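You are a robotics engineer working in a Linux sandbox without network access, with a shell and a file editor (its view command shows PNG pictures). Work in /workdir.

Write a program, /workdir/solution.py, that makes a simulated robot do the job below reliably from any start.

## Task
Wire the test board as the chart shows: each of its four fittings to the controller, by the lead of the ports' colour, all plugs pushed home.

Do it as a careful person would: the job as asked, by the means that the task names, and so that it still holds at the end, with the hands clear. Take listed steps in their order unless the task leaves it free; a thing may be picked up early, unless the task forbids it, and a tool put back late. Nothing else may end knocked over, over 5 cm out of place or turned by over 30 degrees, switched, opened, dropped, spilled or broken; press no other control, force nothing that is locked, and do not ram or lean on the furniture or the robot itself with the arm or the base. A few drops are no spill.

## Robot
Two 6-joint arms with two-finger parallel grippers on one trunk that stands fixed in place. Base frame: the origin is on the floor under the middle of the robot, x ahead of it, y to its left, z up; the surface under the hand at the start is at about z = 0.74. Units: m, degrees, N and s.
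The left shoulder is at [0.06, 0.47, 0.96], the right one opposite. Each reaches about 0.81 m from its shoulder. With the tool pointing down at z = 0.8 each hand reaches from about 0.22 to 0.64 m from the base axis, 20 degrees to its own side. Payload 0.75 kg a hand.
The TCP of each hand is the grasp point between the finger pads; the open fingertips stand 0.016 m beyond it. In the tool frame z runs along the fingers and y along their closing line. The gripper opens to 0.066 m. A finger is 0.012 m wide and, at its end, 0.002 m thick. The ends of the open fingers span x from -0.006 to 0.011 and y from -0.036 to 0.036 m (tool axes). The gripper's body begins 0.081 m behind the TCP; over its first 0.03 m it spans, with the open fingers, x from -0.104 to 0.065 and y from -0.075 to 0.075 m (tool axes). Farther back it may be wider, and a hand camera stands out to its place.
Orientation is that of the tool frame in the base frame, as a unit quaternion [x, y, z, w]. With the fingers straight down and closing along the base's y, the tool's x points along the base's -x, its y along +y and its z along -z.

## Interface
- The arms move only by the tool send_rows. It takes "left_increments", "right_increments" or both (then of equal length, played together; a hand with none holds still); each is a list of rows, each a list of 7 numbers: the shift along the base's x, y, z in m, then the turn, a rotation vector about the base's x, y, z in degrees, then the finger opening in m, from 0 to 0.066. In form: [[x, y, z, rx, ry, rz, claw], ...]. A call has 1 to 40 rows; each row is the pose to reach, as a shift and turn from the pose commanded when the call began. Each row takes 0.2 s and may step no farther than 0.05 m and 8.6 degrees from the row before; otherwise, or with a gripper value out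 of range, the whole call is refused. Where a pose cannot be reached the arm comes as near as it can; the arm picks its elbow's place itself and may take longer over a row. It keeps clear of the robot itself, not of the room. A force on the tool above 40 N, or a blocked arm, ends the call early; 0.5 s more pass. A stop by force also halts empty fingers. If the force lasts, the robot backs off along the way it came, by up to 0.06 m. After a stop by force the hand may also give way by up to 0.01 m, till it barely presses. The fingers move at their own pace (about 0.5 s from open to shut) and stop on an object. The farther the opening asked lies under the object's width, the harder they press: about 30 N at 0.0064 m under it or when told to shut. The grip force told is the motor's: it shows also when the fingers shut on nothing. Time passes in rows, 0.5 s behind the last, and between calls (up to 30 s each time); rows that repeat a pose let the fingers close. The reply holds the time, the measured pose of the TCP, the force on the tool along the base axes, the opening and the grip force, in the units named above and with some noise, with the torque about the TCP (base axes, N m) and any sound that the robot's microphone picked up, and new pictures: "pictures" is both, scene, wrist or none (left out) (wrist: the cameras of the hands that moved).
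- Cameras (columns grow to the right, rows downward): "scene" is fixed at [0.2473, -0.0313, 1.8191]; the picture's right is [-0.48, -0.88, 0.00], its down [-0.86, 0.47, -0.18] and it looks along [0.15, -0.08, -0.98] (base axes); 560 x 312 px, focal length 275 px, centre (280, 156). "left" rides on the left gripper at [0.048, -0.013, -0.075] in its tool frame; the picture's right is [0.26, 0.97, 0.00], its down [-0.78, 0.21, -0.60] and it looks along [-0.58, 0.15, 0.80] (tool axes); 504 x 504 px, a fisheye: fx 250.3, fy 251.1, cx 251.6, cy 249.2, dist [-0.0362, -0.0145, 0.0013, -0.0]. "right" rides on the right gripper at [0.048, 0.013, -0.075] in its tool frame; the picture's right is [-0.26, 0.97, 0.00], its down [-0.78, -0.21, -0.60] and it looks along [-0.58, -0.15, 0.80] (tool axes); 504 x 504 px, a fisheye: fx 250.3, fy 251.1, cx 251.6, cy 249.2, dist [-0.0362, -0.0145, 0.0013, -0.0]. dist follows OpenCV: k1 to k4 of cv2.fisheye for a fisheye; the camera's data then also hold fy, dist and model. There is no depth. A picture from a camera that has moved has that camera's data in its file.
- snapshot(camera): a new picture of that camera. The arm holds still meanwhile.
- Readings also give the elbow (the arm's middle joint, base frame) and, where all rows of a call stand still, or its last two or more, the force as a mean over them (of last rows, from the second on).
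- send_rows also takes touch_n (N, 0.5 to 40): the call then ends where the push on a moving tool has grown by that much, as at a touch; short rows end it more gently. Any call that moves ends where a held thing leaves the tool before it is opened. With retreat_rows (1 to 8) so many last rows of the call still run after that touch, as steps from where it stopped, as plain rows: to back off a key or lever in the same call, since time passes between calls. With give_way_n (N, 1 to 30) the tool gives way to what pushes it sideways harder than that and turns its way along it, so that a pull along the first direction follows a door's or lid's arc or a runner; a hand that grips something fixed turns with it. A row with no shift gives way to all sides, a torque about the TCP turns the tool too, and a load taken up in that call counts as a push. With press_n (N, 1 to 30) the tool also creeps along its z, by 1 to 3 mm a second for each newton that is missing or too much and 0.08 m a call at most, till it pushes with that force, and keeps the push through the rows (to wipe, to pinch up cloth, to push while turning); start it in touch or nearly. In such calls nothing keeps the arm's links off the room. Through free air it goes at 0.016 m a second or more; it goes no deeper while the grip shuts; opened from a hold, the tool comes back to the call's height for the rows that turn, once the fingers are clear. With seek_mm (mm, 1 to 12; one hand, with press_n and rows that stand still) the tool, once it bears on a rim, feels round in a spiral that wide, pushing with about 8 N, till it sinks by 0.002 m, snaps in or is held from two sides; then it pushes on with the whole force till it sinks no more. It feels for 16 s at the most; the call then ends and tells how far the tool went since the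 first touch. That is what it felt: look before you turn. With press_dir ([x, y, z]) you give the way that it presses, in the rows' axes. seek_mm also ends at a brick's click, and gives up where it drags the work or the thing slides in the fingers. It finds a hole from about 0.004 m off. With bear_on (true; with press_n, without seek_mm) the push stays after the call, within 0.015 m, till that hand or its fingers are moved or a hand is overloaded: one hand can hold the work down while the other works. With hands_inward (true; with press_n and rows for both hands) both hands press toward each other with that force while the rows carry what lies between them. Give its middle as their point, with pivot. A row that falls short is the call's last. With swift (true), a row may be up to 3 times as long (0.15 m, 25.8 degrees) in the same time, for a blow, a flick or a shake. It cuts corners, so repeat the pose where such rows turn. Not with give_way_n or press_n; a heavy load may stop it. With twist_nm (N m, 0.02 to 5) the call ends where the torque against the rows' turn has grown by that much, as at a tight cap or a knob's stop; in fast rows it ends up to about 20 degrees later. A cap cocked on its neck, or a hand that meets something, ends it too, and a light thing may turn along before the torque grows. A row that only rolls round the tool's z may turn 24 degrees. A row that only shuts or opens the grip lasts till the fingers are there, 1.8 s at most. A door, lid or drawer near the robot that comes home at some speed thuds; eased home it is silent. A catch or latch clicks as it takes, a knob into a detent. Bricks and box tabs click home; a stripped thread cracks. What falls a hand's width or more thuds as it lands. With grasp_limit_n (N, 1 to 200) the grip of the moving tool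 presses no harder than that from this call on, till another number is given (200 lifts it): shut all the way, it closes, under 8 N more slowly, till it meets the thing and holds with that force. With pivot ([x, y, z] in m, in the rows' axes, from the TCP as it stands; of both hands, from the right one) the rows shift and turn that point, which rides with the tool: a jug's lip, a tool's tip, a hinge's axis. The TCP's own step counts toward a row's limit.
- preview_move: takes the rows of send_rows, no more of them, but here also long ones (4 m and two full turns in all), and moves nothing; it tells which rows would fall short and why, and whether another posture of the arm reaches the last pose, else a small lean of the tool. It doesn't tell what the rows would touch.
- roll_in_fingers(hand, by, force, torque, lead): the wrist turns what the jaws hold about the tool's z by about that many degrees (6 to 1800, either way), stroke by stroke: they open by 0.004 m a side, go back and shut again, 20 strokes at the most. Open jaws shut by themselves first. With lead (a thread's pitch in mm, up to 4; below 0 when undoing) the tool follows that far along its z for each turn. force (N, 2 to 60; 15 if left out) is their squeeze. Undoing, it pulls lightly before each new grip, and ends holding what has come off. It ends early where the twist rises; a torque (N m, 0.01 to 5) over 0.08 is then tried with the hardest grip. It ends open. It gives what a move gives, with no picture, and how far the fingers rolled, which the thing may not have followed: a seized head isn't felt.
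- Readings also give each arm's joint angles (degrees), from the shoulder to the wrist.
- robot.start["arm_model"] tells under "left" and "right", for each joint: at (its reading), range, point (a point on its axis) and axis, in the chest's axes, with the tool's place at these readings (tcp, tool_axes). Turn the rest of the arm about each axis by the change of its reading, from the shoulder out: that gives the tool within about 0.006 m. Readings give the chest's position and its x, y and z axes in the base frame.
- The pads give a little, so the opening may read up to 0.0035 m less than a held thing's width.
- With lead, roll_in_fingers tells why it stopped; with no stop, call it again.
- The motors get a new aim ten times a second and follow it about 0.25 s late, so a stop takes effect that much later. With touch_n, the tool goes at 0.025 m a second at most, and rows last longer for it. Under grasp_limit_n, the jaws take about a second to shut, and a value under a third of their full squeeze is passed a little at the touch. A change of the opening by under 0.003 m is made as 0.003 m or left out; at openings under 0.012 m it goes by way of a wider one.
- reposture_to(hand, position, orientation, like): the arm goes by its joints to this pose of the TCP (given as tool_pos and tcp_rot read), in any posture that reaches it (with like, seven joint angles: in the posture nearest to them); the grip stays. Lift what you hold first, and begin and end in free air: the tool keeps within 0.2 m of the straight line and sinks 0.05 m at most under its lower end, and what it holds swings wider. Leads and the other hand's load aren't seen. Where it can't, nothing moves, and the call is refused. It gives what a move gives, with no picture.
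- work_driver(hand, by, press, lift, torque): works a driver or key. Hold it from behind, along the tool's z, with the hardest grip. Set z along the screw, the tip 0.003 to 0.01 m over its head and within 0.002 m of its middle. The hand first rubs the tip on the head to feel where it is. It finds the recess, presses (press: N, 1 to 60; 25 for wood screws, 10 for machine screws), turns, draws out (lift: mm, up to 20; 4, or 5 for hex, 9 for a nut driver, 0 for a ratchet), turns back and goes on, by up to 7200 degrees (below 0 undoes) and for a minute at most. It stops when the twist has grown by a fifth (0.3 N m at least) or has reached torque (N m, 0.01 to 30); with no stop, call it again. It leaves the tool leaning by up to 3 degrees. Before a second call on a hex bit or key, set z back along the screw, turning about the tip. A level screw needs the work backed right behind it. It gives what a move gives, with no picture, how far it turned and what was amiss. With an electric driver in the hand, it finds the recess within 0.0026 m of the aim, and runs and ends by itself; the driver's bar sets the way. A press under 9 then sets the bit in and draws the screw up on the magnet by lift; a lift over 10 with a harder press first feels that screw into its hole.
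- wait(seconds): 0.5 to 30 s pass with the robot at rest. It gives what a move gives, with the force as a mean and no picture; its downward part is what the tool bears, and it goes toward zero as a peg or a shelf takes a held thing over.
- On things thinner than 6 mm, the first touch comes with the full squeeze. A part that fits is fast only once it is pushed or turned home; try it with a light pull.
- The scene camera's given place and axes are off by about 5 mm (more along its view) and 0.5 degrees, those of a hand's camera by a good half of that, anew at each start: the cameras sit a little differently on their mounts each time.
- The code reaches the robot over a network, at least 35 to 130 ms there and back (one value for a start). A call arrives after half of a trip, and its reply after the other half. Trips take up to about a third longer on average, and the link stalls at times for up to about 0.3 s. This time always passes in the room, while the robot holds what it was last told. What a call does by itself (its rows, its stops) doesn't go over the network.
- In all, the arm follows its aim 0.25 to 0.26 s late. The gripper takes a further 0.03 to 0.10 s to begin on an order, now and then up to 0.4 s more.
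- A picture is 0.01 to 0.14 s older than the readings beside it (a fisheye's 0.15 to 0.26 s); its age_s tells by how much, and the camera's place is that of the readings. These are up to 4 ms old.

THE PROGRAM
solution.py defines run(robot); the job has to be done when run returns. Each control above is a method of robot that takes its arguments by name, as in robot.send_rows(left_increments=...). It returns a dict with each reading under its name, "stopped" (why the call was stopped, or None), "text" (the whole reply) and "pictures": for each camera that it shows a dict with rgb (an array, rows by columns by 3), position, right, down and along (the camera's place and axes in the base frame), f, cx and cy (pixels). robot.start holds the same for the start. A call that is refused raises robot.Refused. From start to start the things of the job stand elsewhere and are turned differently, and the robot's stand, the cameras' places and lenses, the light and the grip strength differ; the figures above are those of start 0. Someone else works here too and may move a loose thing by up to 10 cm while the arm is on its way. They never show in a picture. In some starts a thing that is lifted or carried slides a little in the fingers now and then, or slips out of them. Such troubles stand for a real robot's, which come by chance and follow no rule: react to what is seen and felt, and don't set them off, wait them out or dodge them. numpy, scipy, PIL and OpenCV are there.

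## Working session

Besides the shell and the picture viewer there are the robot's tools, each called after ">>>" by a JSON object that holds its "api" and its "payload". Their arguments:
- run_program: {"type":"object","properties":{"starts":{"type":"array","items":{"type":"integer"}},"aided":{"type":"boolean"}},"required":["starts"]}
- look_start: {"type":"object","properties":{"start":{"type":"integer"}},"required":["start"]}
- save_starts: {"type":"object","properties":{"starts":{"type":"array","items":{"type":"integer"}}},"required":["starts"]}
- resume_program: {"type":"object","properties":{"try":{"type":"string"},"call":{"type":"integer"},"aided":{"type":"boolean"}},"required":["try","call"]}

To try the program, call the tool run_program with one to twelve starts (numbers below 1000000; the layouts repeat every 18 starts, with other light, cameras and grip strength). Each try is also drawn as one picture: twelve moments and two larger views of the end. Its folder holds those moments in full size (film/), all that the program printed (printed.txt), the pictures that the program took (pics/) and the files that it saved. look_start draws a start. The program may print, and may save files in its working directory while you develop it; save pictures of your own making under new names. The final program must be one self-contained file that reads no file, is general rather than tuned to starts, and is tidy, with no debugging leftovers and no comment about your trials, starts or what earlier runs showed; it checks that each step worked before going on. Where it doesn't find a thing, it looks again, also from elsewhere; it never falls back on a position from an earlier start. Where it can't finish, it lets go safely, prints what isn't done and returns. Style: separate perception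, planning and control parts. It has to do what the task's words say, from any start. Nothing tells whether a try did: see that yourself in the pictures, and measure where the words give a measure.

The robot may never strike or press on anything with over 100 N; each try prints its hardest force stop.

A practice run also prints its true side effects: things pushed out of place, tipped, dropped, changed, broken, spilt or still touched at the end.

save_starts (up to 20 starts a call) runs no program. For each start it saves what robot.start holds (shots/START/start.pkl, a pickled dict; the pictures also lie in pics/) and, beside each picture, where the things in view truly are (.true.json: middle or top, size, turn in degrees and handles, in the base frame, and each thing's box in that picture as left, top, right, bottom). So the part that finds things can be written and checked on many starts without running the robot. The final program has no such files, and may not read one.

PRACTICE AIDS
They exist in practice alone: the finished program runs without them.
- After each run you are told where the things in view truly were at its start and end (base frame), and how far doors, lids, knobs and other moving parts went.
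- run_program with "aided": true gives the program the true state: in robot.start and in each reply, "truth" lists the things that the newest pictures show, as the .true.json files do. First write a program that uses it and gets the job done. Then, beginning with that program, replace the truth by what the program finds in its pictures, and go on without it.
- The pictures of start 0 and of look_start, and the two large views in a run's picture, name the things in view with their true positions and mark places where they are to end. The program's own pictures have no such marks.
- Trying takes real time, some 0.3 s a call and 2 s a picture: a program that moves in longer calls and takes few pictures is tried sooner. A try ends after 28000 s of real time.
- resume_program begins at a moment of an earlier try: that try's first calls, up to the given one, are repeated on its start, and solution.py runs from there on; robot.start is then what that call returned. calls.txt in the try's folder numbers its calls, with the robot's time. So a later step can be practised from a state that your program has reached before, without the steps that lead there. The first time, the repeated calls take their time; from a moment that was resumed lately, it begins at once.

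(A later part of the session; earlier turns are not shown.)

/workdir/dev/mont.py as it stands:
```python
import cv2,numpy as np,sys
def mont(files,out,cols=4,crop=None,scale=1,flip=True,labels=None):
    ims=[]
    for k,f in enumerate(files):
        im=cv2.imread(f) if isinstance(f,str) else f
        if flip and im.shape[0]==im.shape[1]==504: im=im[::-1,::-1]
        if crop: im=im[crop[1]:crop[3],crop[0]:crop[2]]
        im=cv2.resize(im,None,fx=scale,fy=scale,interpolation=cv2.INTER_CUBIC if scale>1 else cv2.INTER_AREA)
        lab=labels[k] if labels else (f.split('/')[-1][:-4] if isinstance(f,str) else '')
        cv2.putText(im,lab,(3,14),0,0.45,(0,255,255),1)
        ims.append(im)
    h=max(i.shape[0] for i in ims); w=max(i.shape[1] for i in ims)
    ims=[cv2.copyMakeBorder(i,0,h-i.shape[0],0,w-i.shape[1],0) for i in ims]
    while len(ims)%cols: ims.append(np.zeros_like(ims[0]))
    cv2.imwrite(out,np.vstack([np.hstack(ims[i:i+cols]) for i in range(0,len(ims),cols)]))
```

```bash
cd /workdir && cat src/d_plan.py
```

```text
# ---------------------------------------------------------------- planning: grips and postures

TIP_HEIGHT = 0.0115  # the TCP stands this far above the middle of a plug when the fingertips touch the table
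HAND_HULL = np.array([[x, y, -0.081] for x in (-0.104, 0.065) for y in (-0.075, 0.075)]
                     + [[0.065, y, -0.065] for y in (-0.03, 0.03)])
PITCHES = (10, 15, 20, 25, 30, 35, 40)
RELAY_PITCHES = (-10, 0, 10, 20, 30, 40)
LEAST_PITCH = 1.5  # a hand that stands more upright has no room at the ports


class Grip:
    """How the hand stands to a plug or a cord that it takes: pitched forward, and a little rolled or swung."""

    def __init__(self, pitch, roll=0.0, swing=0.0):
        self.pitch, self.roll, self.swing = pitch, roll, swing

    def tool(self, plug):
        R = frame(heading_of(plug.R[:, 0]) + self.swing, self.pitch, self.roll) @ TOOL_DOWN
        return Pose(plug.p + R[:, 2] * TIP_HEIGHT / R[2, 2], R)

    def held(self):
        """The plug in the tool's frame, once the shut fingers have squared it."""
        return Grip(self.pitch).tool(Pose(np.zeros(3), np.eye(3))).inverse()


def posture_cost(model, board, tool):
    """How awkward a pose is for an arm: stretched, with a straight wrist or close to things. inf: impossible."""
    hull = tool.place(HAND_HULL)
    room = min(np.min(np.maximum(board.gap(hull), hull[:, 2] - FITTINGS_TOP)), hull[:, 2].min() - TABLE_Z - 0.01)
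    wrist = tool.p - 0.2 * tool.R[:, 2] - model.chain.points[1]
    if room < 0 or np.linalg.norm(wrist) > 0.62:
        return np.inf
    (_, shoulder, elbow, forearm, bend, spin), reached = model.joints_for(tool)
    if not reached or shoulder > 66 or elbow < 25 or bend < 14 or abs(forearm) > 95 or abs(spin) > 168:
        return np.inf
    excess = np.array([(shoulder - 50) / 8, (30 - bend) / 8, (abs(forearm) - 55) / 20, (0.012 - room) / 0.006])
    return np.sum(np.maximum(excess, 0) ** 2)


def best_grips(model, board, plug, pitches):
    """For each pitch that can take the plug, the least cost and its grip."""
    grips = []
    leans = sorted(((roll / 6) ** 2 + (swing / 8) ** 2, roll, swing)
                   for roll in (0, -7, 7, -14, 14) for swing in (0, -12, 12))
    for pitch in pitches:
        best = (np.inf, None)
        for extra, roll, swing in leans:
            if extra < best[0]:
                grip = Grip(pitch, roll, swing)
                cost = extra + posture_cost(model, board, grip.tool(plug))
                if cost < best[0]:
                    best = (cost, grip)
        if best[1]:
            grips.append(best)
    return grips


def best_roll(model, board, port, held):
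    """The least cost of seating a held plug, and the roll about its round pin that it takes."""
    best = (np.inf, 0.0)
    if held.R[2, 0] < np.sin(np.radians(LEAST_PITCH)):
        return best
    for roll in (0, -8, 8, -16, 16, -24, 24):
        extra = (roll / 14) ** 2
        if extra < best[0]:
            poses = [board.seat(port, standoff, roll) @ held.inverse() for standoff in (-PIN_LENGTH - 0.01, 0.03)]
            best = min(best, (extra + max(posture_cost(model, board, pose) for pose in poses), roll))
    return best


def plan_transfer(models, board, plug, port):
    """The least cost of bringing a plug to a port in one go, with the arm and the grip."""
    best = (np.inf, None, None)
    for side, model in models.items():
        for cost, grip in best_grips(model, board, plug, PITCHES):
            cost += ((grip.pitch - 25) / 12) ** 2
            if cost < best[0]:
                cost += best_roll(model, board, port, grip.held())[0]
                if cost < best[0]:
                    best = (cost, side, grip)
    return best


def best_spot(model, board, held, spots):
    """The least cost of laying a held plug down, and the one of the rated spots that has it."""
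    best = (np.inf, None)
    for cost, spot in spots:
        if cost < best[0]:
            cost += posture_cost(model, board, spot @ held.inverse())
            if cost < best[0]:
                best = (cost, spot)
    return best


def plan_relay(models, board, plug, spots):
    """The least cost of moving a plug to one of the rated spots, with the arm and the grip."""
    best = (np.inf, None, None)
    for side, model in models.items():
        for cost, grip in best_grips(model, board, plug, RELAY_PITCHES):
            cost += ((grip.pitch - 25) / 20) ** 2
            if cost < best[0]:
                cost += best_spot(model, board, grip.held(), spots)[0]
                if cost < best[0]:
                    best = (cost, side, grip)
    return best


def plan_draw(model, board, holds):
    """The least cost of gripping a cord at one of the rated holds, with that hold and the grip."""
    best = (np.inf, None, None)
    for hindrance, hold in sorted(holds, key=lambda rated: rated[0]):
        if hindrance < best[0]:
            for cost, grip in best_grips(model, board, hold, RELAY_PITCHES):
                cost += hindrance + ((grip.pitch - 8) / 15) ** 2
                if cost < best[0]:
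                    best = (cost, hold, grip)
    return best


# ---------------------------------------------------------------- planning: the order, and the cords

PLUG_LINE = np.array([[x, 0, 0] for x in (0.02, 0.01, 0, -0.01, -0.02)])
STIFF_LINE = np.array([[x, 0, 0] for x in np.arange(0.015, -0.06, -0.008)])  # a touch here levers a plug out
FINGER_TIPS = np.array([[x, y, 0] for x in (-0.025, -0.01, 0.005) for y in np.linspace(-0.018, 0.018, 5)])
FINGER_BACKS = np.array([[x, y, 0] for x in (-0.03, -0.018, -0.006) for y in np.linspace(-0.034, 0.034, 9)])
WINDING_COST = 4.0  # of two leads that end hooked into each other
MOST_FAILURES = 8  # after which a port is given up
COVERED = 1.5  # from this cover on, a plug is not to be taken where it lies


def cord_course(ends):
    """Points along the likely course of a lead from one plug to the other, or of its start if only one is known."""
    if len(ends) < 2:
        return np.array([end.place([x, 0, 0]) for end in ends for x in np.arange(0.02, -0.1, -0.01)]).reshape(-1, 3)
    one, other = ends
    first, last = one.place([-0.026, 0, 0]), other.place([-0.026, 0, 0])
    t, bows = np.linspace(0, 1, 50)[:, None], np.arange(0.02, 0.4, 0.02)[:, None, None]
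    courses = ((1 - t) ** 3 * first + 3 * (1 - t) ** 2 * t * (first - bows * one.R[:, 0])
               + 3 * (1 - t) * t ** 2 * (last - bows * other.R[:, 0]) + t ** 3 * last)
    course = courses[np.argmin(np.abs(length_of(courses) - CORD_LENGTH))]
    return np.vstack([one.place(PLUG_LINE), course, other.place(PLUG_LINE[::-1])])


def crowding(points, course, width=0.016):
    """1 where the course runs through the points as seen from above, falling off toward 0 beside them."""
    gaps = np.linalg.norm(points[:, None, :2] - course[:, :2], axis=-1)
    return np.exp(-(gaps.min(initial=1.0) / width) ** 2)


def twist(board, plug, other, port, other_port):
    """1 or more where a plug is not on the same side of the lead's other plug as its port is of the other's."""
    sideways = frame(board.heading)[:, 1]
    apart = (plug.p - other.p) @ sideways * np.sign((port.centre - other_port.centre) @ sideways)
    return max((0.04 - apart) / 0.04, 0)


def cramped(board, hold):
    """Up to 1 where the backs of fingers that take something lying there would touch the board."""
    return np.clip((0.014 - board.gap(hold.place(FINGER_BACKS)).min()) / 0.008, 0, 1)


class Lead:
    """One state of a lead: its loose plugs, the ports it is in and those still free, each from left to right."""

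    def __init__(self, board, loose, taken, free):
        self.board, self.loose, self.taken, self.free = board, loose, taken, free
        self.ends = [board.seat(port) for port in taken] + loose
        self.course = cord_course(self.ends)
        self.stiff = np.array([board.seat(port).place(STIFF_LINE) for port in taken]).reshape(-1, 3)
        self.steps = {(plug, port): Lead(board, [p for p in loose if p is not plug], taken + [port],
                                         [p for p in free if p is not port])
                      for plug in loose for port in [self.port_for(plug)]}

    @classmethod
    def of(cls, board, loose, colour):
        ports = [port for port in board.ports if port.colour == colour]
        return cls(board, sorted(loose[colour], key=lambda plug: -plug.p[1]),
                   [port for port in ports if port.plugged], [port for port in ports if not port.plugged])

    def port_for(self, plug):
        if len(self.loose) == len(self.free):
            return self.free[self.loose.index(plug)]
        return min(self.free, key=lambda port: np.linalg.norm(port.centre - plug.p))

    def spans(self, port=None):
        """Whether the lead is in at both ends with that port, or with any, between them."""
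        return len(self.taken) == 2 and any(np.prod([end.centre[1] - other.centre[1] for end in self.taken]) < 0
                                            for other in ([port] if port else self.board.ports))

    def jostle(self, hold):
        """Up to 1 where the backs of fingers that take something lying there would touch a seated plug."""
        return crowding(hold.place(FINGER_BACKS), self.stiff, 0.01)

    def cover(self, plug):
        """How much this lead is in the way of fingers that take a lying plug, its own or another's."""
        tips = plug.place(FINGER_TIPS)
        if not self.taken:
            return 0.0 if plug in self.ends else 0.5 * crowding(tips, self.course)
        course = self.course[:len(self.course) // 2] if plug in self.ends else self.course
        return 3 * max(crowding(tips, course), 1.5 * self.jostle(plug))

    @functools.cache
    def hindrance(self, plug, port):
        """How much this lead hinders bringing a plug, its own or another's, to a port."""
        seat = self.board.seat(port)
        cost = self.cover(plug)
        if plug not in self.ends:
            crossing = bool(self.taken) * crowding(seat.place(STIFF_LINE), self.course)
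            return cost + 8 * self.spans(port) + self.spans() + crossing
        if len(self.loose) == 2:
            after = self.steps[plug, port]
            cost += (np.linalg.norm(seat.p - after.loose[0].p) / 0.24) ** 4
            cost += 4 * min(twist(self.board, seat, after.loose[0], port, after.free[0]), 1)
        return cost


class Tangle:
    """Two leads whose cords cross, with the signed count of the crossings at which each of them lies on top.

    A carried plug passes over everything, so it changes the count of its own lead alone. Once all four plugs
    are in, either count tells how often the leads are wound round each other.
    """

    def __init__(self, cords, counts, strands):
        self.cords, self.counts = cords, counts
        self.strands = strands  # for each loose plug: its lead, the points of the cord that move with it, its seat

    @classmethod
    def of(cls, leads, cords, first_on_top):
        """From both cords as traced, and for each of their crossings whether the first cord is the upper one."""
        *places, signs = crossings(*cords)
        on_top = np.array([first_on_top, np.logical_not(first_on_top)], bool)
        strands = {}
        for k, (lead, cord) in enumerate(zip(leads, cords)):
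            pinned = np.round(np.r_[places[k][~on_top[k]], len(cord) / 2]).astype(int)
            free = [np.arange(pinned.min() + 1, -1, -1), np.arange(pinned.max() - 2, len(cord))]
            strands |= {plug: (k, free[lead.ends.index(plug)], lead.board.seat(port)) for plug, port in lead.steps}
        return cls(cords, [signs[on_top[0]].sum(), -signs[on_top[1]].sum()], strands)

    def moved(self, plug, pose):
        """The tangle once one of its plugs has been carried to a pose."""
        k, points, _ = self.strands[plug]
        cords, counts = [cord.copy() for cord in self.cords], list(self.counts)
        cords[k][points] = [*np.linspace(cords[k][points[0]], pose.place([-0.03, 0, 0]), len(points) - 1), pose.p]
        counts[k] = counts[1 - k] + crossings(cords[k], cords[1 - k])[2].sum()
        return Tangle(cords, counts, dict(self.strands))

    @functools.cache
    def plugged(self, plug):
        """The tangle once a plug has gone to its port."""
        if plug not in self.strands:
            return self
        after = self.moved(plug, self.strands[plug][2])
        del after.strands[plug]
        return after

    def cost(self):
        """The cost of the turns that the leads end with if their plugs go straight to the ports, in the best order."""
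        least = np.inf if self.strands else WINDING_COST * self.counts[0] ** 2
        for plug in self.strands:
            least = least and min(least, self.plugged(plug).cost)
        return least

    def eased_by(self, plug, spot):
        """Whether moving a plug to a spot undoes a crossing."""
        return np.abs(self.moved(plug, spot).counts).sum() < np.abs(self.counts).sum()

    def spot_cost(self, plug, spot):
        """The cost of a spot that winds the leads further, or leaves it in doubt on which side a plug or cord lies."""
        if plug not in self.strands:
            return 0.0
        k, points, _ = self.strands[plug]
        after = self.moved(plug, spot)
        strand, other = after.cords[k][points], self.cords[1 - k]
        slack = max(length_of(self.cords[k][points]) - length_of(strand), 0)
        return (3 * max(after.cost - self.cost, 0) + (slack / 0.05) ** 2
                + 4 * crowding(spot.place(FINGER_TIPS), other) + 6 * crowding(other[[0, 1, -2, -1]], strand, 0.02))


def rank_transfers(leads, tangles):
    """The (plug, port) that may come next, by the cost of the best whole order that begins with them."""

    def options(states, knots):
        for i, lead in enumerate(states):
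            for (plug, port), after in lead.steps.items():
                cost = sum(other.hindrance(plug, port) for other in states)
                rest = least(states[:i] + (after,) + states[i + 1:], tuple(knot.plugged(plug) for knot in knots))
                yield cost + rest, plug, port

    @functools.cache
    def least(states, knots):
        return min([option[0] for option in options(states, knots)] or [sum(knot.cost for knot in knots)])

    ranked = sorted(options(tuple(leads), tangles), key=lambda option: option[0] + 2 * option[2].failures)
    return [(plug, port) for _, plug, port in ranked if port.failures < MOST_FAILURES]


def resting(board, spot, partners):
    """How a plug comes to lie on a spot: its springy cord turns it away from the lead's other plug."""
    apart = sum((spot.p - end.p) @ frame(board.heading)[:, 1] for end in partners)
    return Pose(spot.p, frame(board.heading + 60 * np.tanh(apart / 0.2)))


def rate_spots(board, leads, plug, port, coming=None, least=0.0):
    """Places to move a plug to that is meant for a port, as (cost, pose); all more than least from where it lies.

    Good ones lie in the open with the leads as they are, as they are about to be (coming), and as they will end.
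    """
    index = COLOURS.index(port.colour)
    own = (coming or leads)[index]
    others = {lead for states in (leads, coming or leads) for i, lead in enumerate(states) if i != index}
    partner = [end for end in own.ends if end is not plug][:1]
    other_port = [p for p in own.taken + own.free if p is not port][:1]
    finished = [Lead(board, [], lead.taken + lead.free, []) for i, lead in enumerate(leads) if i != index]
    weights = {lead: 2 for lead in others} | {lead: 0.7 for lead in finished if not lead.spans()}
    weights[Lead(board, [], other_port, [])] = 2 if own.taken else 0.7
    lying = [(p, i != index) for i, lead in enumerate(leads) for p in lead.loose if p is not plug]
    turned = abs(wrap(heading_of(plug.R[:, 0]) - board.heading)) > 80
    spots = []
    for gap, aside, heading in itertools.product((0.065, 0.085, 0.11, 0.14), np.arange(-0.3, 0.301, 0.0125),
                                                 (0, -45, 45) if turned else (0,)):
        place = port.centre + frame(board.heading) @ [-gap, aside, 0]
        spot = Pose([*place[:2], LYING_Z], frame(board.heading + heading))
        cost = (aside / 0.25) ** 2 + (np.linalg.norm(spot.p - plug.p) / 0.2) ** 2 + ((gap - 0.08) / 0.06) ** 2
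        cost += (heading / 25) ** 2 + sum((np.linalg.norm(spot.p - end.p) / 0.26) ** 6 for end in partner)
        cost += sum(3 * twist(board, spot, end, port, p) for end, p in zip(partner, other_port))
        if cost < 12 and np.linalg.norm(spot.p - plug.p) > least:
            laid = resting(board, spot, partner)
            course, tips = cord_course([laid] + partner), np.vstack([spot.place(FINGER_TIPS), laid.place(FINGER_TIPS)])
            cost += sum(weight * lead.cover(laid) for lead, weight in weights.items())
            for other, foreign in lying:
                cost += 8 * crowding(tips, other.place(PLUG_LINE))
                cost += 4 * foreign * crowding(other.place(FINGER_TIPS), course)
            spots.append((cost, spot))
    return sorted(spots, key=lambda rated: rated[0])


class Move:
    """One taking of a plug: to its port or, if spots are given, to the best of them."""

    def __init__(self, plug, port, cost, side, grip, spots=None):
        self.plug, self.port, self.cost, self.side, self.grip, self.spots = plug, port, cost, side, grip, spots


def next_move(models, board, leads, tangles, may_relay):
    """The best next move, or None.

    Before any plug goes in, one is moved aside if it is out of reach or about to be covered, or to unwind two leads.
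    """

    def relay(plug, port, coming=None, knot=None):
        spots = [(cost, spot) for cost, spot in rate_spots(board, leads, plug, port, coming, 0.02)
                 if knot is None or knot.eased_by(plug, spot)]
        spots = [(cost + sum(tangle.spot_cost(plug, spot) for tangle in tangles), spot) for cost, spot in spots[:80]]
        spots.sort(key=lambda rated: rated[0])
        move = Move(plug, port, *plan_relay(models, board, plug, spots), spots)
        return move if move.side else None

    def cover(plug, states):
        return sum(lead.cover(plug) for lead in states)

    def frees(move, states):
        """Whether a relay brings its plug into the open."""
        spot = best_spot(models[move.side], board, move.grip.held(), move.spots)[1]
        own = states[COLOURS.index(move.port.colour)]
        laid = resting(board, spot, [end for end in own.ends if end is not move.plug])
        return cover(laid, [lead for lead in states if lead is not own]) < COVERED

    for knot in tangles:
        if knot.cost:
            moves = [relay(plug, port, knot=knot) for lead in leads for plug, port in lead.steps
                     if plug in knot.strands and may_relay(port.colour, plug)]
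            move = min(filter(None, moves), key=lambda move: move.cost, default=None)
            if move and move.cost < 16:
                return move
    for plug, port in rank_transfers(leads, tangles):
        move = Move(plug, port, *plan_transfer(models, board, plug, port))
        if not move.side or may_relay(port.colour, plug) and move.cost > 12:
            aside = relay(plug, port)
            if aside and aside.cost < move.cost - 5:
                return aside
        if not move.side:
            continue
        after = [lead.steps.get((plug, port), lead) for lead in leads]
        for colour, lead in zip(COLOURS, after):
            for other in lead.loose:
                if may_relay(colour, other) and cover(other, leads) < COVERED < cover(other, after):
                    aside = relay(other, lead.port_for(other), after)
                    if aside and aside.cost < 12 and frees(aside, after):
                        return aside
        return move
    return None



# ---------------------------------------------------------------- planning: where to look from

VIEW_Z, OVERVIEW_Z = TABLE_Z + 0.12, TABLE_Z + 0.23


def within_reach(model, tool):
    """The pose, drawn toward the shoulder if the arm would otherwise be stretched."""
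    inward = unit((model.chain.points[1] - tool.p) * [1, 1, 0])
    for shift in np.arange(0, 0.1, 0.01):
        joints, reached = model.joints_for(tool.shifted(shift * inward))
        if reached and joints[2] > 20:
            return tool.shifted(shift * inward)
    return tool


def viewpoint(model, board, place):
    """The cost and the pose from which an arm best looks down at a place."""
    poses = []
    for gap, pitch in itertools.product((0.075, 0.095, 0.115), range(10, 41, 5)):
        tool = Pose([*(place - gap * board.axis)[:2], VIEW_Z], frame(board.heading, pitch) @ TOOL_DOWN)
        poses.append((min(posture_cost(model, board, tool), 1000) + (pitch / 15) ** 2 + 100 * gap, tool))
    return min(poses, key=lambda rated: rated[0])


def overview(model, points):
    """The pose from which a hand's camera has all the points in sight."""
    middle = (points.min(0) + points.max(0)) / 2
    return within_reach(model, Pose([middle[0] + 0.045, middle[1], OVERVIEW_Z], TOOL_DOWN))
```

```bash
cd /workdir && cat src/b_see.py
```

```text
# ---------------------------------------------------------------- perception: pictures

HUE = {"red": (1, 12), "yellow": (48, 9), "green": (143, 22), "blue": (221, 14)}  # middle, half width
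GLARE_HUE = {"yellow": (57, 10), "blue": (200, 21)}  # the same where the picture is overexposed
LEAST_SATURATION = {"red": 0.32, "yellow": 0.4, "green": 0.2, "blue": 0.3}
CHROMA = {"red": (1, -0.5, -0.5), "yellow": (0.5, 0.5, -1), "green": (-1, 1, 0), "blue": (-1, 0, 1)}


def white_balanced(rgb):
    """The picture without its colour cast; most of what it shows is grey."""
    pixels = rgb[::4, ::4].reshape(-1, 3).astype(np.float32)
    pixels = np.vstack([pixels[(pixels.min(1) > 50) & (pixels.max(1) < 245)], np.ones((1, 3), np.float32)])
    return rgb / np.clip(np.median(pixels / pixels.mean(1, keepdims=True), axis=0), 0.8, 1.2)


class View:
    """A fisheye picture together with the best known pose of its camera."""

    def __init__(self, picture, pose):
        self.pose = pose
        self.rgb = white_balanced(picture["rgb"])
        self.focal = np.array([picture["f"], picture["fy"]])
        self.centre = np.array([picture["cx"], picture["cy"]])
        self.dist = np.array(picture["dist"])
        self.last = np.array(self.rgb.shape[1::-1]) - 1
        self.hsv = cv2.cvtColor(cv2.GaussianBlur(self.rgb, (0, 0), 0.8) / 255, cv2.COLOR_RGB2HSV)
        glare = ndimage.maximum_filter(picture["rgb"].max(-1), 3) > 245
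        for colour, (middle, width) in GLARE_HUE.items():
            self.hsv[glare & (np.abs(self.hsv[..., 0] - middle) < width), 0] = HUE[colour][0]
        self.value = np.ascontiguousarray(self.hsv[..., 2])
        self.masks = {c: self._mask(c) for c in COLOURS}
        self.tints = self.rgb - self.rgb.mean(-1, keepdims=True)
        self.chroma = {c: cv2.GaussianBlur(self.rgb @ np.float32(CHROMA[c]), (0, 0), 0.6) for c in COLOURS}

    def _mask(self, colour):
        hue, saturation, value = np.moveaxis(self.hsv, -1, 0)
        middle, width = HUE[colour]
        mask = (np.abs(wrap(hue - middle)) < width) & (saturation > LEAST_SATURATION[colour])
        return (mask & (saturation * value > 0.05)).astype(np.uint8)

    def tint(self, points):
        """How the colour seen at the points differs from grey."""
        pixels = self.project(points)
        return np.stack([self.sample(self.tints[..., k], pixels) for k in range(3)], -1)

    def pure_tint(self, colour):
        """The usual tint of things of a colour in this picture."""
        return np.median(self.tints[self.masks[colour] > 0], axis=0) if self.masks[colour].any() else np.ones(3)

    def other_colours(self, colour):
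        return np.max([mask for other, mask in self.masks.items() if other != colour], axis=0)

    def _stretch(self, angle):
        return 1 + np.polyval(np.r_[self.dist[::-1], 0], angle ** 2)

    def project(self, points):
        local = (np.asarray(points) - self.pose.p) @ self.pose.R
        radius = np.maximum(np.hypot(local[..., 0], local[..., 1]), 1e-12)
        angle = np.minimum(np.arctan2(radius, local[..., 2]), 1.6)
        return local[..., :2] * (angle * self._stretch(angle) / radius)[..., None] * self.focal + self.centre

    def rays(self, pixels):
        flat = (np.asarray(pixels, float) - self.centre) / self.focal
        radius = np.maximum(np.linalg.norm(flat, axis=-1), 1e-12)
        angle = radius
        for _ in range(8):
            angle = radius / self._stretch(angle)
        local = np.concatenate([flat * (np.sin(angle) / radius)[..., None], np.cos(angle)[..., None]], -1)
        return local @ self.pose.R.T

    def at_height(self, pixels, z):
        """Where the pixels' rays come down to the height z."""
        rays = self.rays(pixels)
        return self.pose.p + rays * ((z - self.pose.p[2]) / np.minimum(rays[..., 2], -1e-3))[..., None]

    def pixel_size(self, points):
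        return np.linalg.norm(points - self.pose.p, axis=-1) / self.focal[0]

    def shows(self, points):
        pixels = self.project(points)
        return np.linalg.norm(pixels - self.centre, axis=-1) < self.centre.min()

    @staticmethod
    def sample(image, pixels):
        return ndimage.map_coordinates(image, [pixels[..., 1], pixels[..., 0]], order=1, output=float)

    def edges(self, colour, inner, outer, reach):
        """Finds where the colour ends near an outline, given as points on it and just outside it.

        Returns the rays through the edge points, and which of them are clear edges.
        """
        pixels = self.project(inner)
        normals = unit(self.project(outer) - pixels)
        steps = np.arange(-reach - 3, reach + 3.01, 0.5)
        profile = self.sample(self.chroma[colour], pixels[:, None] + steps[:, None] * normals[:, None])
        fall = profile[:, 4:-8] - profile[:, 8:-4]
        best = np.argmax(fall * (1 - 0.3 * (steps[6:-6] / reach) ** 2), axis=1)
        window = np.take_along_axis(profile, best[:, None] + np.arange(13), axis=1)
        high, low = window[:, :3].mean(1), window[:, -3:].mean(1)
        share = np.clip((window - low[:, None]) / np.maximum(high - low, 1e-3)[:, None], -0.1, 1.1)
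        offset = steps[best] + 0.25 * (share[:, 1:] + share[:, :-1]).sum(1)
        found = pixels + offset[:, None] * normals
        hue = self.hsv[..., 0][tuple(np.clip(np.round(found - 2 * normals).astype(int), 0, self.last).T[::-1])]
        coloured = np.abs(wrap(hue - HUE[colour][0])) < 1.3 * HUE[colour][1]
        return self.rays(found), coloured & (high > 7) & (low < 0.5 * high)


def jacobian(function, x, steps):
    """The function's value, and its change for a whole step in each variable."""
    value = function(x)
    return value, np.array([function(x + 1e-4 * step) - value for step in np.diag(steps)]).T * 1e4


def robust_fit(misfit, start, spread, scales=(3, 1.5, 0.7, 0.5)):
    """Least squares that keeps near the start and, by ever finer scales, ignores outliers among the misfits."""
    spread = np.broadcast_to(spread, len(start))
    x = np.zeros(len(start))
    for scale in scales:
        error, slope = jacobian(misfit, start + x * spread, spread)
        step = np.zeros_like(x)
        for _ in range(3):
            weighted = slope.T / (scale ** 2 + (error + slope @ step) ** 2)
            step = -np.linalg.solve(weighted @ slope + np.eye(len(x)), weighted @ error + x)
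        x += step
    return start + x * spread


# ---------------------------------------------------------------- perception: ports

BLOOM = 0.3  # pixels by which a colour spreads onto black
CIRCLE = np.array([[0, np.cos(a), np.sin(a)] for a in np.radians(np.arange(0, 360, 5))])


def fit_ring(view, colour, centre, heading, spread=0.02, rim=CIRCLE):
    """Fits a port's ring to the picture. Returns its centre and the share of its rim that agrees."""
    axes = frame(heading)
    spokes = rim @ axes.T
    share = 0.0
    for reach in (4, 2, 2):
        rays, clear = view.edges(colour, centre + RING_RADIUS * spokes, centre + 1.05 * RING_RADIUS * spokes, reach)
        if clear.sum() < 15:
            return centre, 0.0
        rays = rays[clear]

        def misfit(x):
            hits = view.pose.p + rays * (((x - view.pose.p) @ axes[:, 0]) / (rays @ axes[:, 0]))[:, None]
            return (np.linalg.norm(hits - x, axis=1) - RING_RADIUS) / view.pixel_size(x) - BLOOM

        centre = robust_fit(misfit, centre, spread, (reach / 2, 0.7, 0.5))
        share = np.sum(np.abs(misfit(centre)) < 0.8) / len(rim)
    return centre, share


def find_rings(view, heading):
    """All the free ports that the picture shows whole, as (colour, centre)."""
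    found = []
    spokes = CIRCLE @ frame(heading).T
    for colour in COLOURS:
        count, labels, stats, _ = cv2.connectedComponentsWithStats(view.masks[colour])
        for label in range(1, count):
            if stats[label, cv2.CC_STAT_AREA] < 40:
                continue
            rays = view.rays(np.argwhere(labels == label)[:, ::-1])
            middle = unit(rays.mean(0))
            longest = np.sqrt(np.linalg.eigvalsh(np.cov(rays.T))[-1])
            centre = view.pose.p + middle * 0.56 * RING_RADIUS / longest
            if abs(centre[2] - PORT_Z) > 0.07 or middle @ frame(heading)[:, 0] < 0.45:
                continue
            centre, share = fit_ring(view, colour, centre, heading)
            if share < 0.85:
                continue
            hole, band, face = (view.project(centre + r * spokes) for r in (0.001, 0.0075, 0.0145))
            chroma = view.chroma[colour]
            strength = np.median(view.sample(chroma, band))
            hollow = view.sample(chroma, hole).mean() < 0.7 * strength
            on_black = np.median(view.sample(view.value, face)) < 0.7 * np.median(view.sample(view.value, band))
            if hollow and on_black and np.percentile(view.sample(chroma, face), 80) < 0.35 * strength:
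                found.append((colour, centre))
    return found


# ---------------------------------------------------------------- perception: plugs

SIGHT = 0.33  # how far from the camera plugs are looked for
FADE = 0.25  # pixels by which a plug's colour ends inside its outline
NOSE_UP = 1.4  # degrees by which shading makes a held plug look raised at its nose
CORNERS = np.array(list(itertools.product((-1.0, 1.0), repeat=3)))
BOX_EDGES = np.array([(i, j) for i in range(8) for j in range(i) if np.sum(CORNERS[i] != CORNERS[j]) == 1])
AXIS_CROSS = np.cross(np.eye(3)[:, None], np.eye(3)).reshape(3, 9)


def body_clearance(eye, rays, plug):
    """How far each ray passes outside the plug's body, a rounded box (below zero: through it)."""
    half = BODY_HALF - BODY_ROUND
    rays, centre = rays @ plug.R, (plug.p - eye) @ plug.R
    sides = unit((rays @ AXIS_CROSS).reshape(-1, 3, 3))
    depth = (np.abs(sides @ centre) - np.abs(sides) @ half).max(1)
    corners = centre + CORNERS * half
    across = corners - (rays @ corners.T)[..., None] * rays[:, None]
    begin = across[:, BOX_EDGES[:, 0]]
    along = across[:, BOX_EDGES[:, 1]] - begin
    t = np.clip(-(begin * along).sum(-1) / np.maximum((along * along).sum(-1), 1e-14), 0, 1)
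    gap = np.linalg.norm(begin + t[..., None] * along, axis=-1).min(1)
    return np.where(depth < 0, depth, gap) - BODY_ROUND


def body_outline(eye, plug, count=80):
    """Points round the body's outline as seen from the eye, but for the sleeve, and the outward directions."""
    distance = np.linalg.norm(plug.p - eye)
    sight = (plug.p - eye) / distance
    first = unit(np.cross(sight, [0.3, 0.9, 0.1]))
    plane = np.array([first, np.cross(sight, first)])
    balls = plug.place(CORNERS * (BODY_HALF - BODY_ROUND))[:, None] + BODY_ROUND * CIRCLE[::3, 1:] @ plane
    balls = balls.reshape(-1, 3) - eye
    flat = (balls @ plane.T) * (distance / (balls @ sight))[:, None]
    hull = flat[cv2.convexHull(np.float32(flat * 1000), returnPoints=False)[:, 0]]
    hull = np.vstack([hull, hull[:1]])
    run = np.r_[0, np.cumsum(np.linalg.norm(np.diff(hull, axis=0), axis=1))]
    stops = np.linspace(0, run[-1], count, endpoint=False)
    points = np.c_[np.interp(stops, run, hull[:, 0]), np.interp(stops, run, hull[:, 1])]
    tangent = unit(np.roll(points, -1, 0) - np.roll(points, 1, 0))
    outward = np.c_[tangent[:, 1], -tangent[:, 0]]
    outward *= np.sign(np.sum(outward * points))
    points = plug.p + points @ plane
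    rays = unit(points - eye)
    sleeve = plug.place(SLEEVE[:, :1] * [1, 0, 0]) - eye
    gaps = np.linalg.norm(sleeve - (rays @ sleeve.T)[..., None] * rays[:, None], axis=-1) - SLEEVE[:, 1]
    bare = gaps.min(1) > 0.0007
    return points[bare], outward[bare] @ plane


def fit_plug(views, colour, pose_of, start, spread, reaches):
    """Fits the body of a plug whose pose is pose_of(x). Returns x and the share of its outlines that agrees."""
    x, spread, share = np.array(start, float), np.array(spread, float), 0.0
    for reach in reaches:
        outlines = [body_outline(view.pose.p, pose_of(x)) for view in views]
        edges = [view.edges(colour, points, points + 0.0005 * outward, reach)
                 for view, (points, outward) in zip(views, outlines)]
        if any(clear.sum() < 15 for _, clear in edges):
            return x, 0.0

        def misfit(guess):
            plug = pose_of(guess)
            return np.concatenate([body_clearance(view.pose.p, rays[clear], plug) / view.pixel_size(plug.p) + FADE
                                   for view, (rays, clear) in zip(views, edges)])

        x = robust_fit(misfit, x, spread, (reach / 2, 0.7, 0.5))
        share = np.sum(np.abs(misfit(x)) < 0.9) / sum(len(points) for points, _ in outlines)
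    return x, share


def lying_pose(x):
    return Pose(x[:3], frame(x[3]))


def tail_score(view, colour, plug, shifts=np.zeros(3)):
    """How much the picture looks like a black sleeve and then a cord behind the (shifted) body, up to 2."""

    def sample(image, points):
        return view.sample(image, view.project(shifts[..., None, :] + plug.place(points)))

    sleeve = [sample(view.value, [[-x - d, y, z] for d in (0, 0.002) for y in (-0.001, 0.001)]).mean(-1)
              for x, z in ((0.02, 0.001), (0.018, 0.004))]
    beside = sample(view.value, [[x, y, -0.007] for x in (-0.035, 0.035) for y in (-0.016, 0.016)])
    cord = [sample(view.masks[colour], [[-x, y, -0.002] for y in np.arange(-0.006, 0.0061, 0.0015)]).max(-1)
            for x in (0.031, 0.035, 0.039)]
    return 1 - np.min(sleeve, axis=0) / np.maximum(beside.max(-1), 0.05) + np.mean(cord, axis=0)


def filling(view, mask, plug, shifts):
    """For each shift of the plug, how much of its outline has the mask just inside it, and how much just outside."""
    points, outward = body_outline(view.pose.p, plug, 32)
    return [view.sample(mask, view.project(shifts[:, None] + points + d * outward)).mean(1) for d in (-0.002, 0.002)]


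def likeness(view, colour, mask, plug, shifts):
    """How much the picture looks like the plug at each shift: colour up to its outline, and a tail behind it."""
    inside, outside = filling(view, mask, plug, shifts)
    return inside - 0.6 * outside + 0.25 * tail_score(view, colour, plug, shifts) + 0.05 * plug.R[0, 0]


def plug_cores(view, mask, allowed):
    """Groups of allowed places on the table where a mask is as thick as a plug's body."""
    thickness = cv2.distanceTransform(mask, cv2.DIST_L2, 5)
    pixels = np.argwhere(thickness > 2)[:, ::-1]
    places = view.at_height(pixels, LYING_Z)
    sizes = view.pixel_size(places)
    thick = (thickness[pixels[:, 1], pixels[:, 0]] * sizes > 0.0042) & (sizes < SIGHT / view.focal[0]) & allowed(places)
    cores = np.zeros_like(mask)
    cores[pixels[thick, 1], pixels[thick, 0]] = 1
    count, labels = cv2.connectedComponents(cores)
    groups = [labels[pixels[:, 1], pixels[:, 0]] == label for label in range(1, count)]
    return [np.unique(np.round(places[group] / 0.003), axis=0) * [0.003, 0.003, 0] + LYING_Z * UP
            for group in groups if 1e-5 < np.sum(sizes[group] ** 2) < 1.3e-3]


def find_plugs(view, colour, allowed):
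    """The poses of the plugs of a colour that lie on the allowed places, also side by side or under a cord."""
    gaps = cv2.morphologyEx(view.masks[colour], cv2.MORPH_CLOSE, np.ones((13, 13)))
    mask = view.masks[colour] | gaps & cv2.dilate(view.other_colours(colour), np.ones((5, 5)))
    found = []
    for places in plug_cores(view, mask, allowed):
        for _ in range(2):
            for plug in found:
                places = places[np.any(np.abs(plug.inverse().place(places)) > [0.025, 0.011, 1], axis=1)]
            if not len(places):
                break
            middle, headings = places.mean(0), np.arange(-180, 180, 12.0)
            scores = np.array([likeness(view, colour, mask, Pose(middle, frame(h)), places - middle) for h in headings])
            heading, place = np.unravel_index(np.argmax(scores), scores.shape)
            if scores.max() < 0.8:
                break
            x, share = fit_plug([view], colour, lying_pose, [*places[place], headings[heading]],
                                [0.008, 0.008, 0.008, 12], (5, 3, 2, 2))
            plug = lying_pose(x)
            doubt = 0.004 + 12 * view.pixel_size(plug.p)
            whole = view.shows(plug.place(CORNERS * BODY_HALF)).all()
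            if share < 0.4 or not whole or not -2 * doubt < x[2] - LYING_Z < 0.05 or tail_score(view, colour, plug) < 1:
                break
            if x[2] < LYING_Z + doubt:
                plug = Pose(view.at_height(view.project(plug.p), LYING_Z), plug.R)
            if all(np.linalg.norm(plug.p - other.p) > 0.01 for other in found):
                found.append(plug)
    return found


def nudged(plug, x):
    """The plug shifted by x[:3] and turned by x[3:], along its own axes."""
    return plug @ Pose(x[:3], turn(x[3:]))


def track_plug(views, colour, expected, spread):
    """Fits a plug near an expected pose; spread tells how far it may be off along and about its own axes."""
    x, share = fit_plug(views, colour, lambda x: nudged(expected, x), np.zeros(6), spread, (8, 5, 3, 2, 2))
    return nudged(expected, x), share


def track_propped(views, colour, rough):
    """Fits a plug that may be raised, tilted and rolled, from a rough pose that was found in the first picture."""
    pixel, heading = views[0].project(rough.p), heading_of(rough.R[:, 0])
    starts = [Pose(views[0].at_height(pixel, LYING_Z + height), frame(heading, 0, roll))
              for height in (0.003, 0.01, 0.018, 0.028) for roll in (0, 45)]
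    return max((track_plug(views, colour, start, [0.003] * 3 + [8] * 3) for start in starts), key=lambda fit: fit[1])


def track_held(view, colour, expected):
    """Fits a plug between the shut fingers, where it may have slid or pivoted."""
    shifts = np.array([[x, y, 0] for x in np.linspace(-0.008, 0.008, 9) for y in np.linspace(-0.0075, 0.0075, 11)])
    shifts = shifts @ expected.R.T
    inside, outside = filling(view, view.masks[colour], expected, shifts)
    expected = expected.shifted(shifts[np.argmax(inside - outside - 10 * np.linalg.norm(shifts, axis=1))])
    plug, _ = track_plug([view], colour, expected, [0.003, 0.0015, 0.003, 0.05, 8, 0.05])
    pivot = turn_of(expected.R.T @ plug.R)[1] + NOSE_UP
    if abs(pivot) > 3.5:
        expected = Pose(plug.p, expected.R @ turn([0, pivot, 0]))
    return track_plug([view], colour, expected, [0.0015, 0.0015, 0.0015, 0.05, 0.05, 0.05])


def plug_standout(view, colour, seat):
    """How far a plug stands out of its port, from the ring's top to where its sleeve begins. None: no plug is seen."""
    face = seat.place([PIN_TIP - PIN_LENGTH, 0, 0])
    heading = heading_of(seat.R[:, 0])
    centre, share = fit_ring(view, colour, face, heading, [0.0004, 0.003, 0.003], CIRCLE[CIRCLE[:, 2] > -0.1])
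    seat = Pose(seat.p + (centre - face) * (share > 0.5), frame(heading))
    body = view.project(seat.place([[x, y, 0.007] for x in np.linspace(-0.012, 0, 7) for y in (-0.003, 0, 0.003)]))
    if view.sample(view.masks[colour], body).mean() < 0.5:
        return None
    out = np.arange(-0.005, 0.011, 0.0001)
    strip = seat.place([[[SLEEVE[0, 0] - d, y, SLEEVE[0, 1]] for y in (-0.001, 0, 0.001)] for d in out])
    profile = view.sample(view.chroma[colour], view.project(strip)).mean(1)
    return out[np.argmin(ndimage.gaussian_filter1d(profile, 5, order=1))]



# ---------------------------------------------------------------- perception: cords

CELL = 0.002  # of the grid on which a cord is followed


def cheapest_way(costs, first, last):
    """The cells along the way through a grid that has the least sum of costs."""
    index = np.arange(costs.size).reshape(costs.shape)
    pairs = [(index[:, :-1], index[:, 1:], 1), (index[:-1], index[1:], 1),
             (index[:-1, :-1], index[1:, 1:], 1.41), (index[:-1, 1:], index[1:, :-1], 1.41)]
    begins, ends, lengths = (np.concatenate([np.broadcast_to(pair[k], pair[0].shape).ravel() for pair in pairs])
                             for k in range(3))
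    graph = sparse.csr_matrix((lengths * (costs.flat[begins] + costs.flat[ends]), (begins, ends)), (costs.size,) * 2)
    before = csgraph.dijkstra(graph, directed=False, indices=index[tuple(last)], return_predecessors=True)[1]
    way = [index[tuple(first)]]
    while before[way[-1]] >= 0:
        way.append(before[way[-1]])
    return np.column_stack(np.unravel_index(way, costs.shape))


def trace_lead(view, colour, ends):
    """Points along a lead from one plug to the other, as if it lay flat on the table. None: it is not seen."""
    noses, tails = (view.at_height(view.project([end.place([x, 0, 0]) for end in ends]), LYING_Z) for x in (0, -0.03))
    corner = tails.min(0) - [0.24, 0.2, 0]
    size = ((tails.max(0) + [0.1, 0.2, 0] - corner) / CELL).astype(int)[:2]
    grid = corner + CELL * np.dstack([*np.indices(size), np.zeros(size)])
    tints, pure = view.tint(grid), view.pure_tint(colour)
    own = np.clip(tints @ pure / (pure @ pure), 0, 1) * (unit(tints) @ unit(pure) > 0.8)
    hidden = ndimage.maximum_filter(view.sample(view.other_colours(colour), view.project(grid)), 3)
    costs = np.where(view.shows(grid), 1 / (own ** 2 + 0.05 * hidden + 0.004), 8)
    cells = tuple(cheapest_way(costs, *np.round((tails - corner) / CELL).astype(int)[:, :2]).T)
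    if np.sum(own[cells] > 0.2) * CELL < 0.5 * CORD_LENGTH:
        return None
    cord = ndimage.gaussian_filter1d(grid[cells], 2, axis=0, mode="nearest")
    return np.vstack([noses[0], cord[::3], noses[1]])


def first_on_top(view, colours, cords):
    """For each crossing of two traced cords, whether the first one lies over the second."""
    steps = crossings(*cords)[0][:, None] + [-0.15, 0, 0.15]
    points = np.dstack([np.interp(steps, np.arange(len(values)), values) for values in cords[0].T])
    seen = view.tint(points).mean(1)
    shares = seen @ np.linalg.pinv([view.pure_tint(colour) for colour in colours])
    return shares[:, 0] > shares[:, 1]


def trace_cord(view, colour, plug):
    """Holds along the cord behind a lying plug: poses as of a plug on the table there, with x toward the real one."""
    across = np.arange(-0.005, 0.0051, 0.0005)
    places, heading, lost = [plug.place([-0.022, 0, 0]), plug.place([-0.028, 0, 0])], heading_of(plug.R[:, 0]), 0
    holds = []
    while len(holds) < 14 and lost < 3:
        ahead = Pose(places[-1], frame(heading)) @ Pose([-0.006, 0, 0], np.eye(3))
        seen = view.sample(view.masks[colour], view.project(ahead.place([[0, y, -0.003] for y in across])))
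        lost = 0 if seen.sum() > 3 and view.shows(ahead.p) else lost + 1
        places.append(ahead.p if lost else ahead.place([0, seen @ across / seen.sum(), 0]))
        heading = heading_of(places[-3] - places[-1])
        if not lost:
            holds.append(Pose([*places[-1][:2], LYING_Z], frame(heading)))
    return holds


def clutter(view, colour, hold, own, reach):
    """The share of the fingers' room at a hold, out to reach on either side, that other cords and plugs take.

    own is the half width of what is to be gripped.
    """
    room = np.array([[x, y, 0] for x in np.linspace(-0.013, 0.007, 11) for y in np.linspace(-reach, reach, 21)])
    pixels = view.project(hold.place(room))
    beside = view.sample(view.masks[colour], pixels) * (np.abs(room[:, 1]) > own + 0.004)
    return np.maximum(view.sample(view.other_colours(colour), pixels), beside).mean()


def cord_over(view, colour, plug):
    """Whether another lead's cord lies across a plug's body in the picture."""
    pixels = view.project(plug.place([[x, y, 0.004] for x in np.linspace(-0.012, 0.012, 13)
                                      for y in np.linspace(-0.004, 0.004, 5)]))
    return view.sample(view.other_colours(colour), pixels).mean() > 0.1
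```

```bash
cd /workdir && cat dev/ov.py dev/mm.py; ls runs/045_start332/pics | wc -l; ls runs/045_start332/pics | head; head -5 runs/045_start332/calls.txt; tail -30 runs/045_start332/calls.txt; cat release.py
```

```text
import glob,json,sys,subprocess
# ov.py RUN_START [every]: montage of pictures in which the camera is above 0.88
r,st=sys.argv[1].split('_'); out=[]
for f in sorted(glob.glob(f'/workdir/runs/{r}_start{st}/pics/*.json')):
    if 'true' in f: continue
    j=json.load(open(f)); p=j.get('position'); n=int(f.split('/')[-1].split('_')[0])
    if p and p[2]>float(sys.argv[2]) and 'scene' not in f and int(sys.argv[3])<=n<=int(sys.argv[4]): out.append(str(n))
subprocess.run(['python3','/workdir/dev/mm.py',sys.argv[1],','.join(out)])
import sys,glob; sys.path.insert(0,'/workdir/dev')
from mont import mont
# mm.py RUN_START a-b,c  -> montage by file number
r,st=sys.argv[1].split('_'); d=f'/workdir/runs/{r}_start{st}'
P=sorted(glob.glob(d+'/pics/*.png')); F=[]
for part in sys.argv[2].split(','):
    a,b=(part.split('-')*2)[:2]; F+=[f for f in P if int(a)<=int(f.split('/')[-1].split('_')[0])<=int(b)]
cols=5 if len(F)>12 else 4 if len(F)>6 else 3
mont(F,'/workdir/tmp/a.png',cols=cols,scale={5:0.6,4:0.75,3:0.9}[cols],crop=(10,60,494,504)); print(len(F))
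490
000_left.json
000_left.png
000_right.json
000_right.png
000_scene.json
000_scene.png
004_left.json
004_left.png
006_left.json
006_left.png
1 3.1 s send_rows
2 5.7 s send_rows
3 5.7 s snapshot
4 7.7 s send_rows
5 7.8 s snapshot
1075 1561.4 s send_rows
1076 1561.4 s snapshot
1077 1563.6 s send_rows
1078 1563.6 s snapshot
1079 1565.5 s send_rows
1080 1565.6 s snapshot
1081 1568.1 s send_rows
1082 1568.1 s snapshot
1083 1571.1 s send_rows
1084 1571.1 s snapshot
1085 1574.5 s send_rows
1086 1576.5 s send_rows
1087 1576.5 s snapshot
1088 1578.6 s send_rows
1089 1578.7 s snapshot
1090 1580.8 s send_rows
1091 1580.8 s snapshot
1092 1582.7 s send_rows
1093 1582.7 s snapshot
1094 1584.9 s send_rows
1095 1585.0 s snapshot
1096 1587.2 s send_rows
1097 1587.2 s snapshot
1098 1589.1 s send_rows
1099 1589.2 s snapshot
1100 1591.6 s send_rows
1101 1591.7 s snapshot
1102 1594.6 s send_rows
1103 1594.7 s snapshot
1104 1598.0 s send_rows
import ast,glob,re
files=['src/a_head.py','src/a_kin.py']+sorted(glob.glob('src/[b-f]_*.py'))
s='\n\n\n'.join(open(f).read().strip('\n') for f in files)+'\n'
L=s.split('\n'); drop=set()
for n in ast.walk(ast.parse(s)):
    if isinstance(n,ast.Expr) and isinstance(n.value,ast.Call) and getattr(n.value.func,'id','')=='note': drop|=set(range(n.lineno-1,n.end_lineno))
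s='\n'.join(l for i,l in enumerate(L) if i not in drop)
s=re.sub(r'\n{4,}','\n\n\n',s)
s=re.sub(r'(# -{64} [^\n]*\n)\n(def |class )',r'\1\n\n\2',s)
T=ast.parse(s); open('solution.py','w').write(s)
for i,l in enumerate(s.split('\n')):
    if len(l)>120 or l!=l.rstrip(): print('long',i+1,len(l),l[:60])
names=[n.id for n in ast.walk(T) if isinstance(n,ast.Name) and isinstance(n.ctx,ast.Load)]+[n.attr for n in ast.walk(T) if isinstance(n,ast.Attribute) and isinstance(n.ctx,ast.Load)]
for n in ast.walk(T):
    if isinstance(n,(ast.FunctionDef,ast.ClassDef)) and n.name not in names and not n.name.startswith('__') and n.name!='run': print('unused def',n.name)
    if isinstance(n,ast.Attribute) and isinstance(n.ctx,ast.Store) and n.attr not in names: print('unused attr',n.attr)
    if isinstance(n,ast.FunctionDef):
        loads={m.id for m in ast.walk(n) if isinstance(m,ast.Name) and isinstance(m.ctx,ast.Load)}
        for v in {m.id for m in ast.walk(n) if isinstance(m,ast.Name) and isinstance(m.ctx,ast.Store)}|{a.arg for a in n.args.args}:
            if v not in loads and v not in ('_','self'): print('unused local',n.name,v)
for n in T.body:
    if isinstance(n,ast.Assign):
        for m in ast.walk(n.targets[0]):
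            if isinstance(m,ast.Name) and m.id not in names: print('unused const',m.id)
print(len(s.split('\n')),'lines', 'note(' in s)
```

```bash
cd /workdir && ls runs/045_start332/pics/*.png | xargs -n1 basename | tr '\n' ' '; python3 dev/ov.py 045_332 0.93 25 1104; cp tmp/a.png tmp/b.png; python3 dev/mm.py 045_332 1000-1104
```

```text
000_left.png 000_right.png 000_scene.png 004_left.png 006_left.png 008_left.png 011_left.png 013_left.png 017_right.png 019_right.png 022_right.png 024_right.png 026_right.png 029_right.png 033_right.png 038_right.png 041_right.png 045_right.png 055_right.png 057_right.png 060_right.png 065_left.png 069_left.png 072_left.png 076_left.png 086_left.png 089_left.png 092_left.png 096_left.png 099_left.png 1001_left.png 1003_left.png 1005_left.png 1007_left.png 1009_left.png 1011_left.png 1013_left.png 1017_right.png 1019_right.png 1021_right.png 1023_right.png 1025_right.png 1027_right.png 1029_right.png 1031_right.png 1033_right.png 1036_left.png 1039_left.png 103_left.png 1042_left.png 1045_left.png 1048_left.png 1052_left.png 1075_left.png 1078_left.png 1089_left.png 108_left.png 1091_left.png 1093_left.png 1095_left.png 1097_left.png 1099_left.png 1101_left.png 1103_left.png 1105_left.png 1107_left.png 1109_left.png 1111_left.png 1114_right.png 1116_right.png 1118_right.png 1120_right.png 1122_right.png 1124_right.png 1126_right.png 1129_right.png 1131_right.png 1133_right.png 1135_right.png 1137_right.png 1139_right.png 1141_right.png 1143_right.png 1145_right.png 1147_right.png 1149_right.png 1152_left.png 1154_left.png 1156_left.png 1158_left.png 1160_left.png 1162_left.png 1164_left.png 1166_left.png 1168_left.png 132_left.png 154_left.png 186_left.png 188_left.png 190_left.png 194_left.png 197_left.png 200_left.png 203_left.png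 208_left.png 229_left.png 252_left.png 281_left.png 283_left.png 288_right.png 305_right.png 307_right.png 311_right.png 315_right.png 318_right.png 321_right.png 330_right.png 332_right.png 334_right.png 338_right.png 342_right.png 345_right.png 348_right.png 357_right.png 359_right.png 361_right.png 363_right.png 366_right.png 382_right.png 384_right.png 387_right.png 390_right.png 393_right.png 396_right.png 399_right.png 408_right.png 410_right.png 412_right.png 414_right.png 417_right.png 420_right.png 424_right.png 427_right.png 432_right.png 454_right.png 456_right.png 459_right.png 475_right.png 477_right.png 480_right.png 484_right.png 487_right.png 490_right.png 494_right.png 514_right.png 516_right.png 519_right.png 523_right.png 526_right.png 529_right.png 533_right.png 555_right.png 557_right.png 561_left.png 564_left.png 567_left.png 570_left.png 579_left.png 581_left.png 584_left.png 586_left.png 589_left.png 592_left.png 596_left.png 618_left.png 620_left.png 623_left.png 625_left.png 628_left.png 631_left.png 634_left.png 661_left.png 663_left.png 665_left.png 667_left.png 669_left.png 671_left.png 673_left.png 675_left.png 678_left.png 680_left.png 682_left.png 684_left.png 687_right.png 689_right.png 691_right.png 693_right.png 695_right.png 697_right.png 699_right.png 701_right.png 703_right.png 705_right.png 710_left.png 726_left.png 728_left.png 730_left.png 734_right.png 737_right.png 740_right.png 744_right.png 747_right.png 767_right.png 769_right.png 773_left.png 776_left.png 780_left.png 783_left.png 786_left.png 805_left.png 825_left.png 852_left.png 854_left.png 856_left.png 859_right.png 863_left.png 867_left.png 870_left.png 873_left.png 877_left.png 902_left.png 904_left.png 906_left.png 909_left.png 913_left.png 916_left.png 919_left.png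 924_left.png 943_left.png 963_left.png 991_left.png 993_left.png 995_left.png 997_left.png 999_left.png 53
32
```

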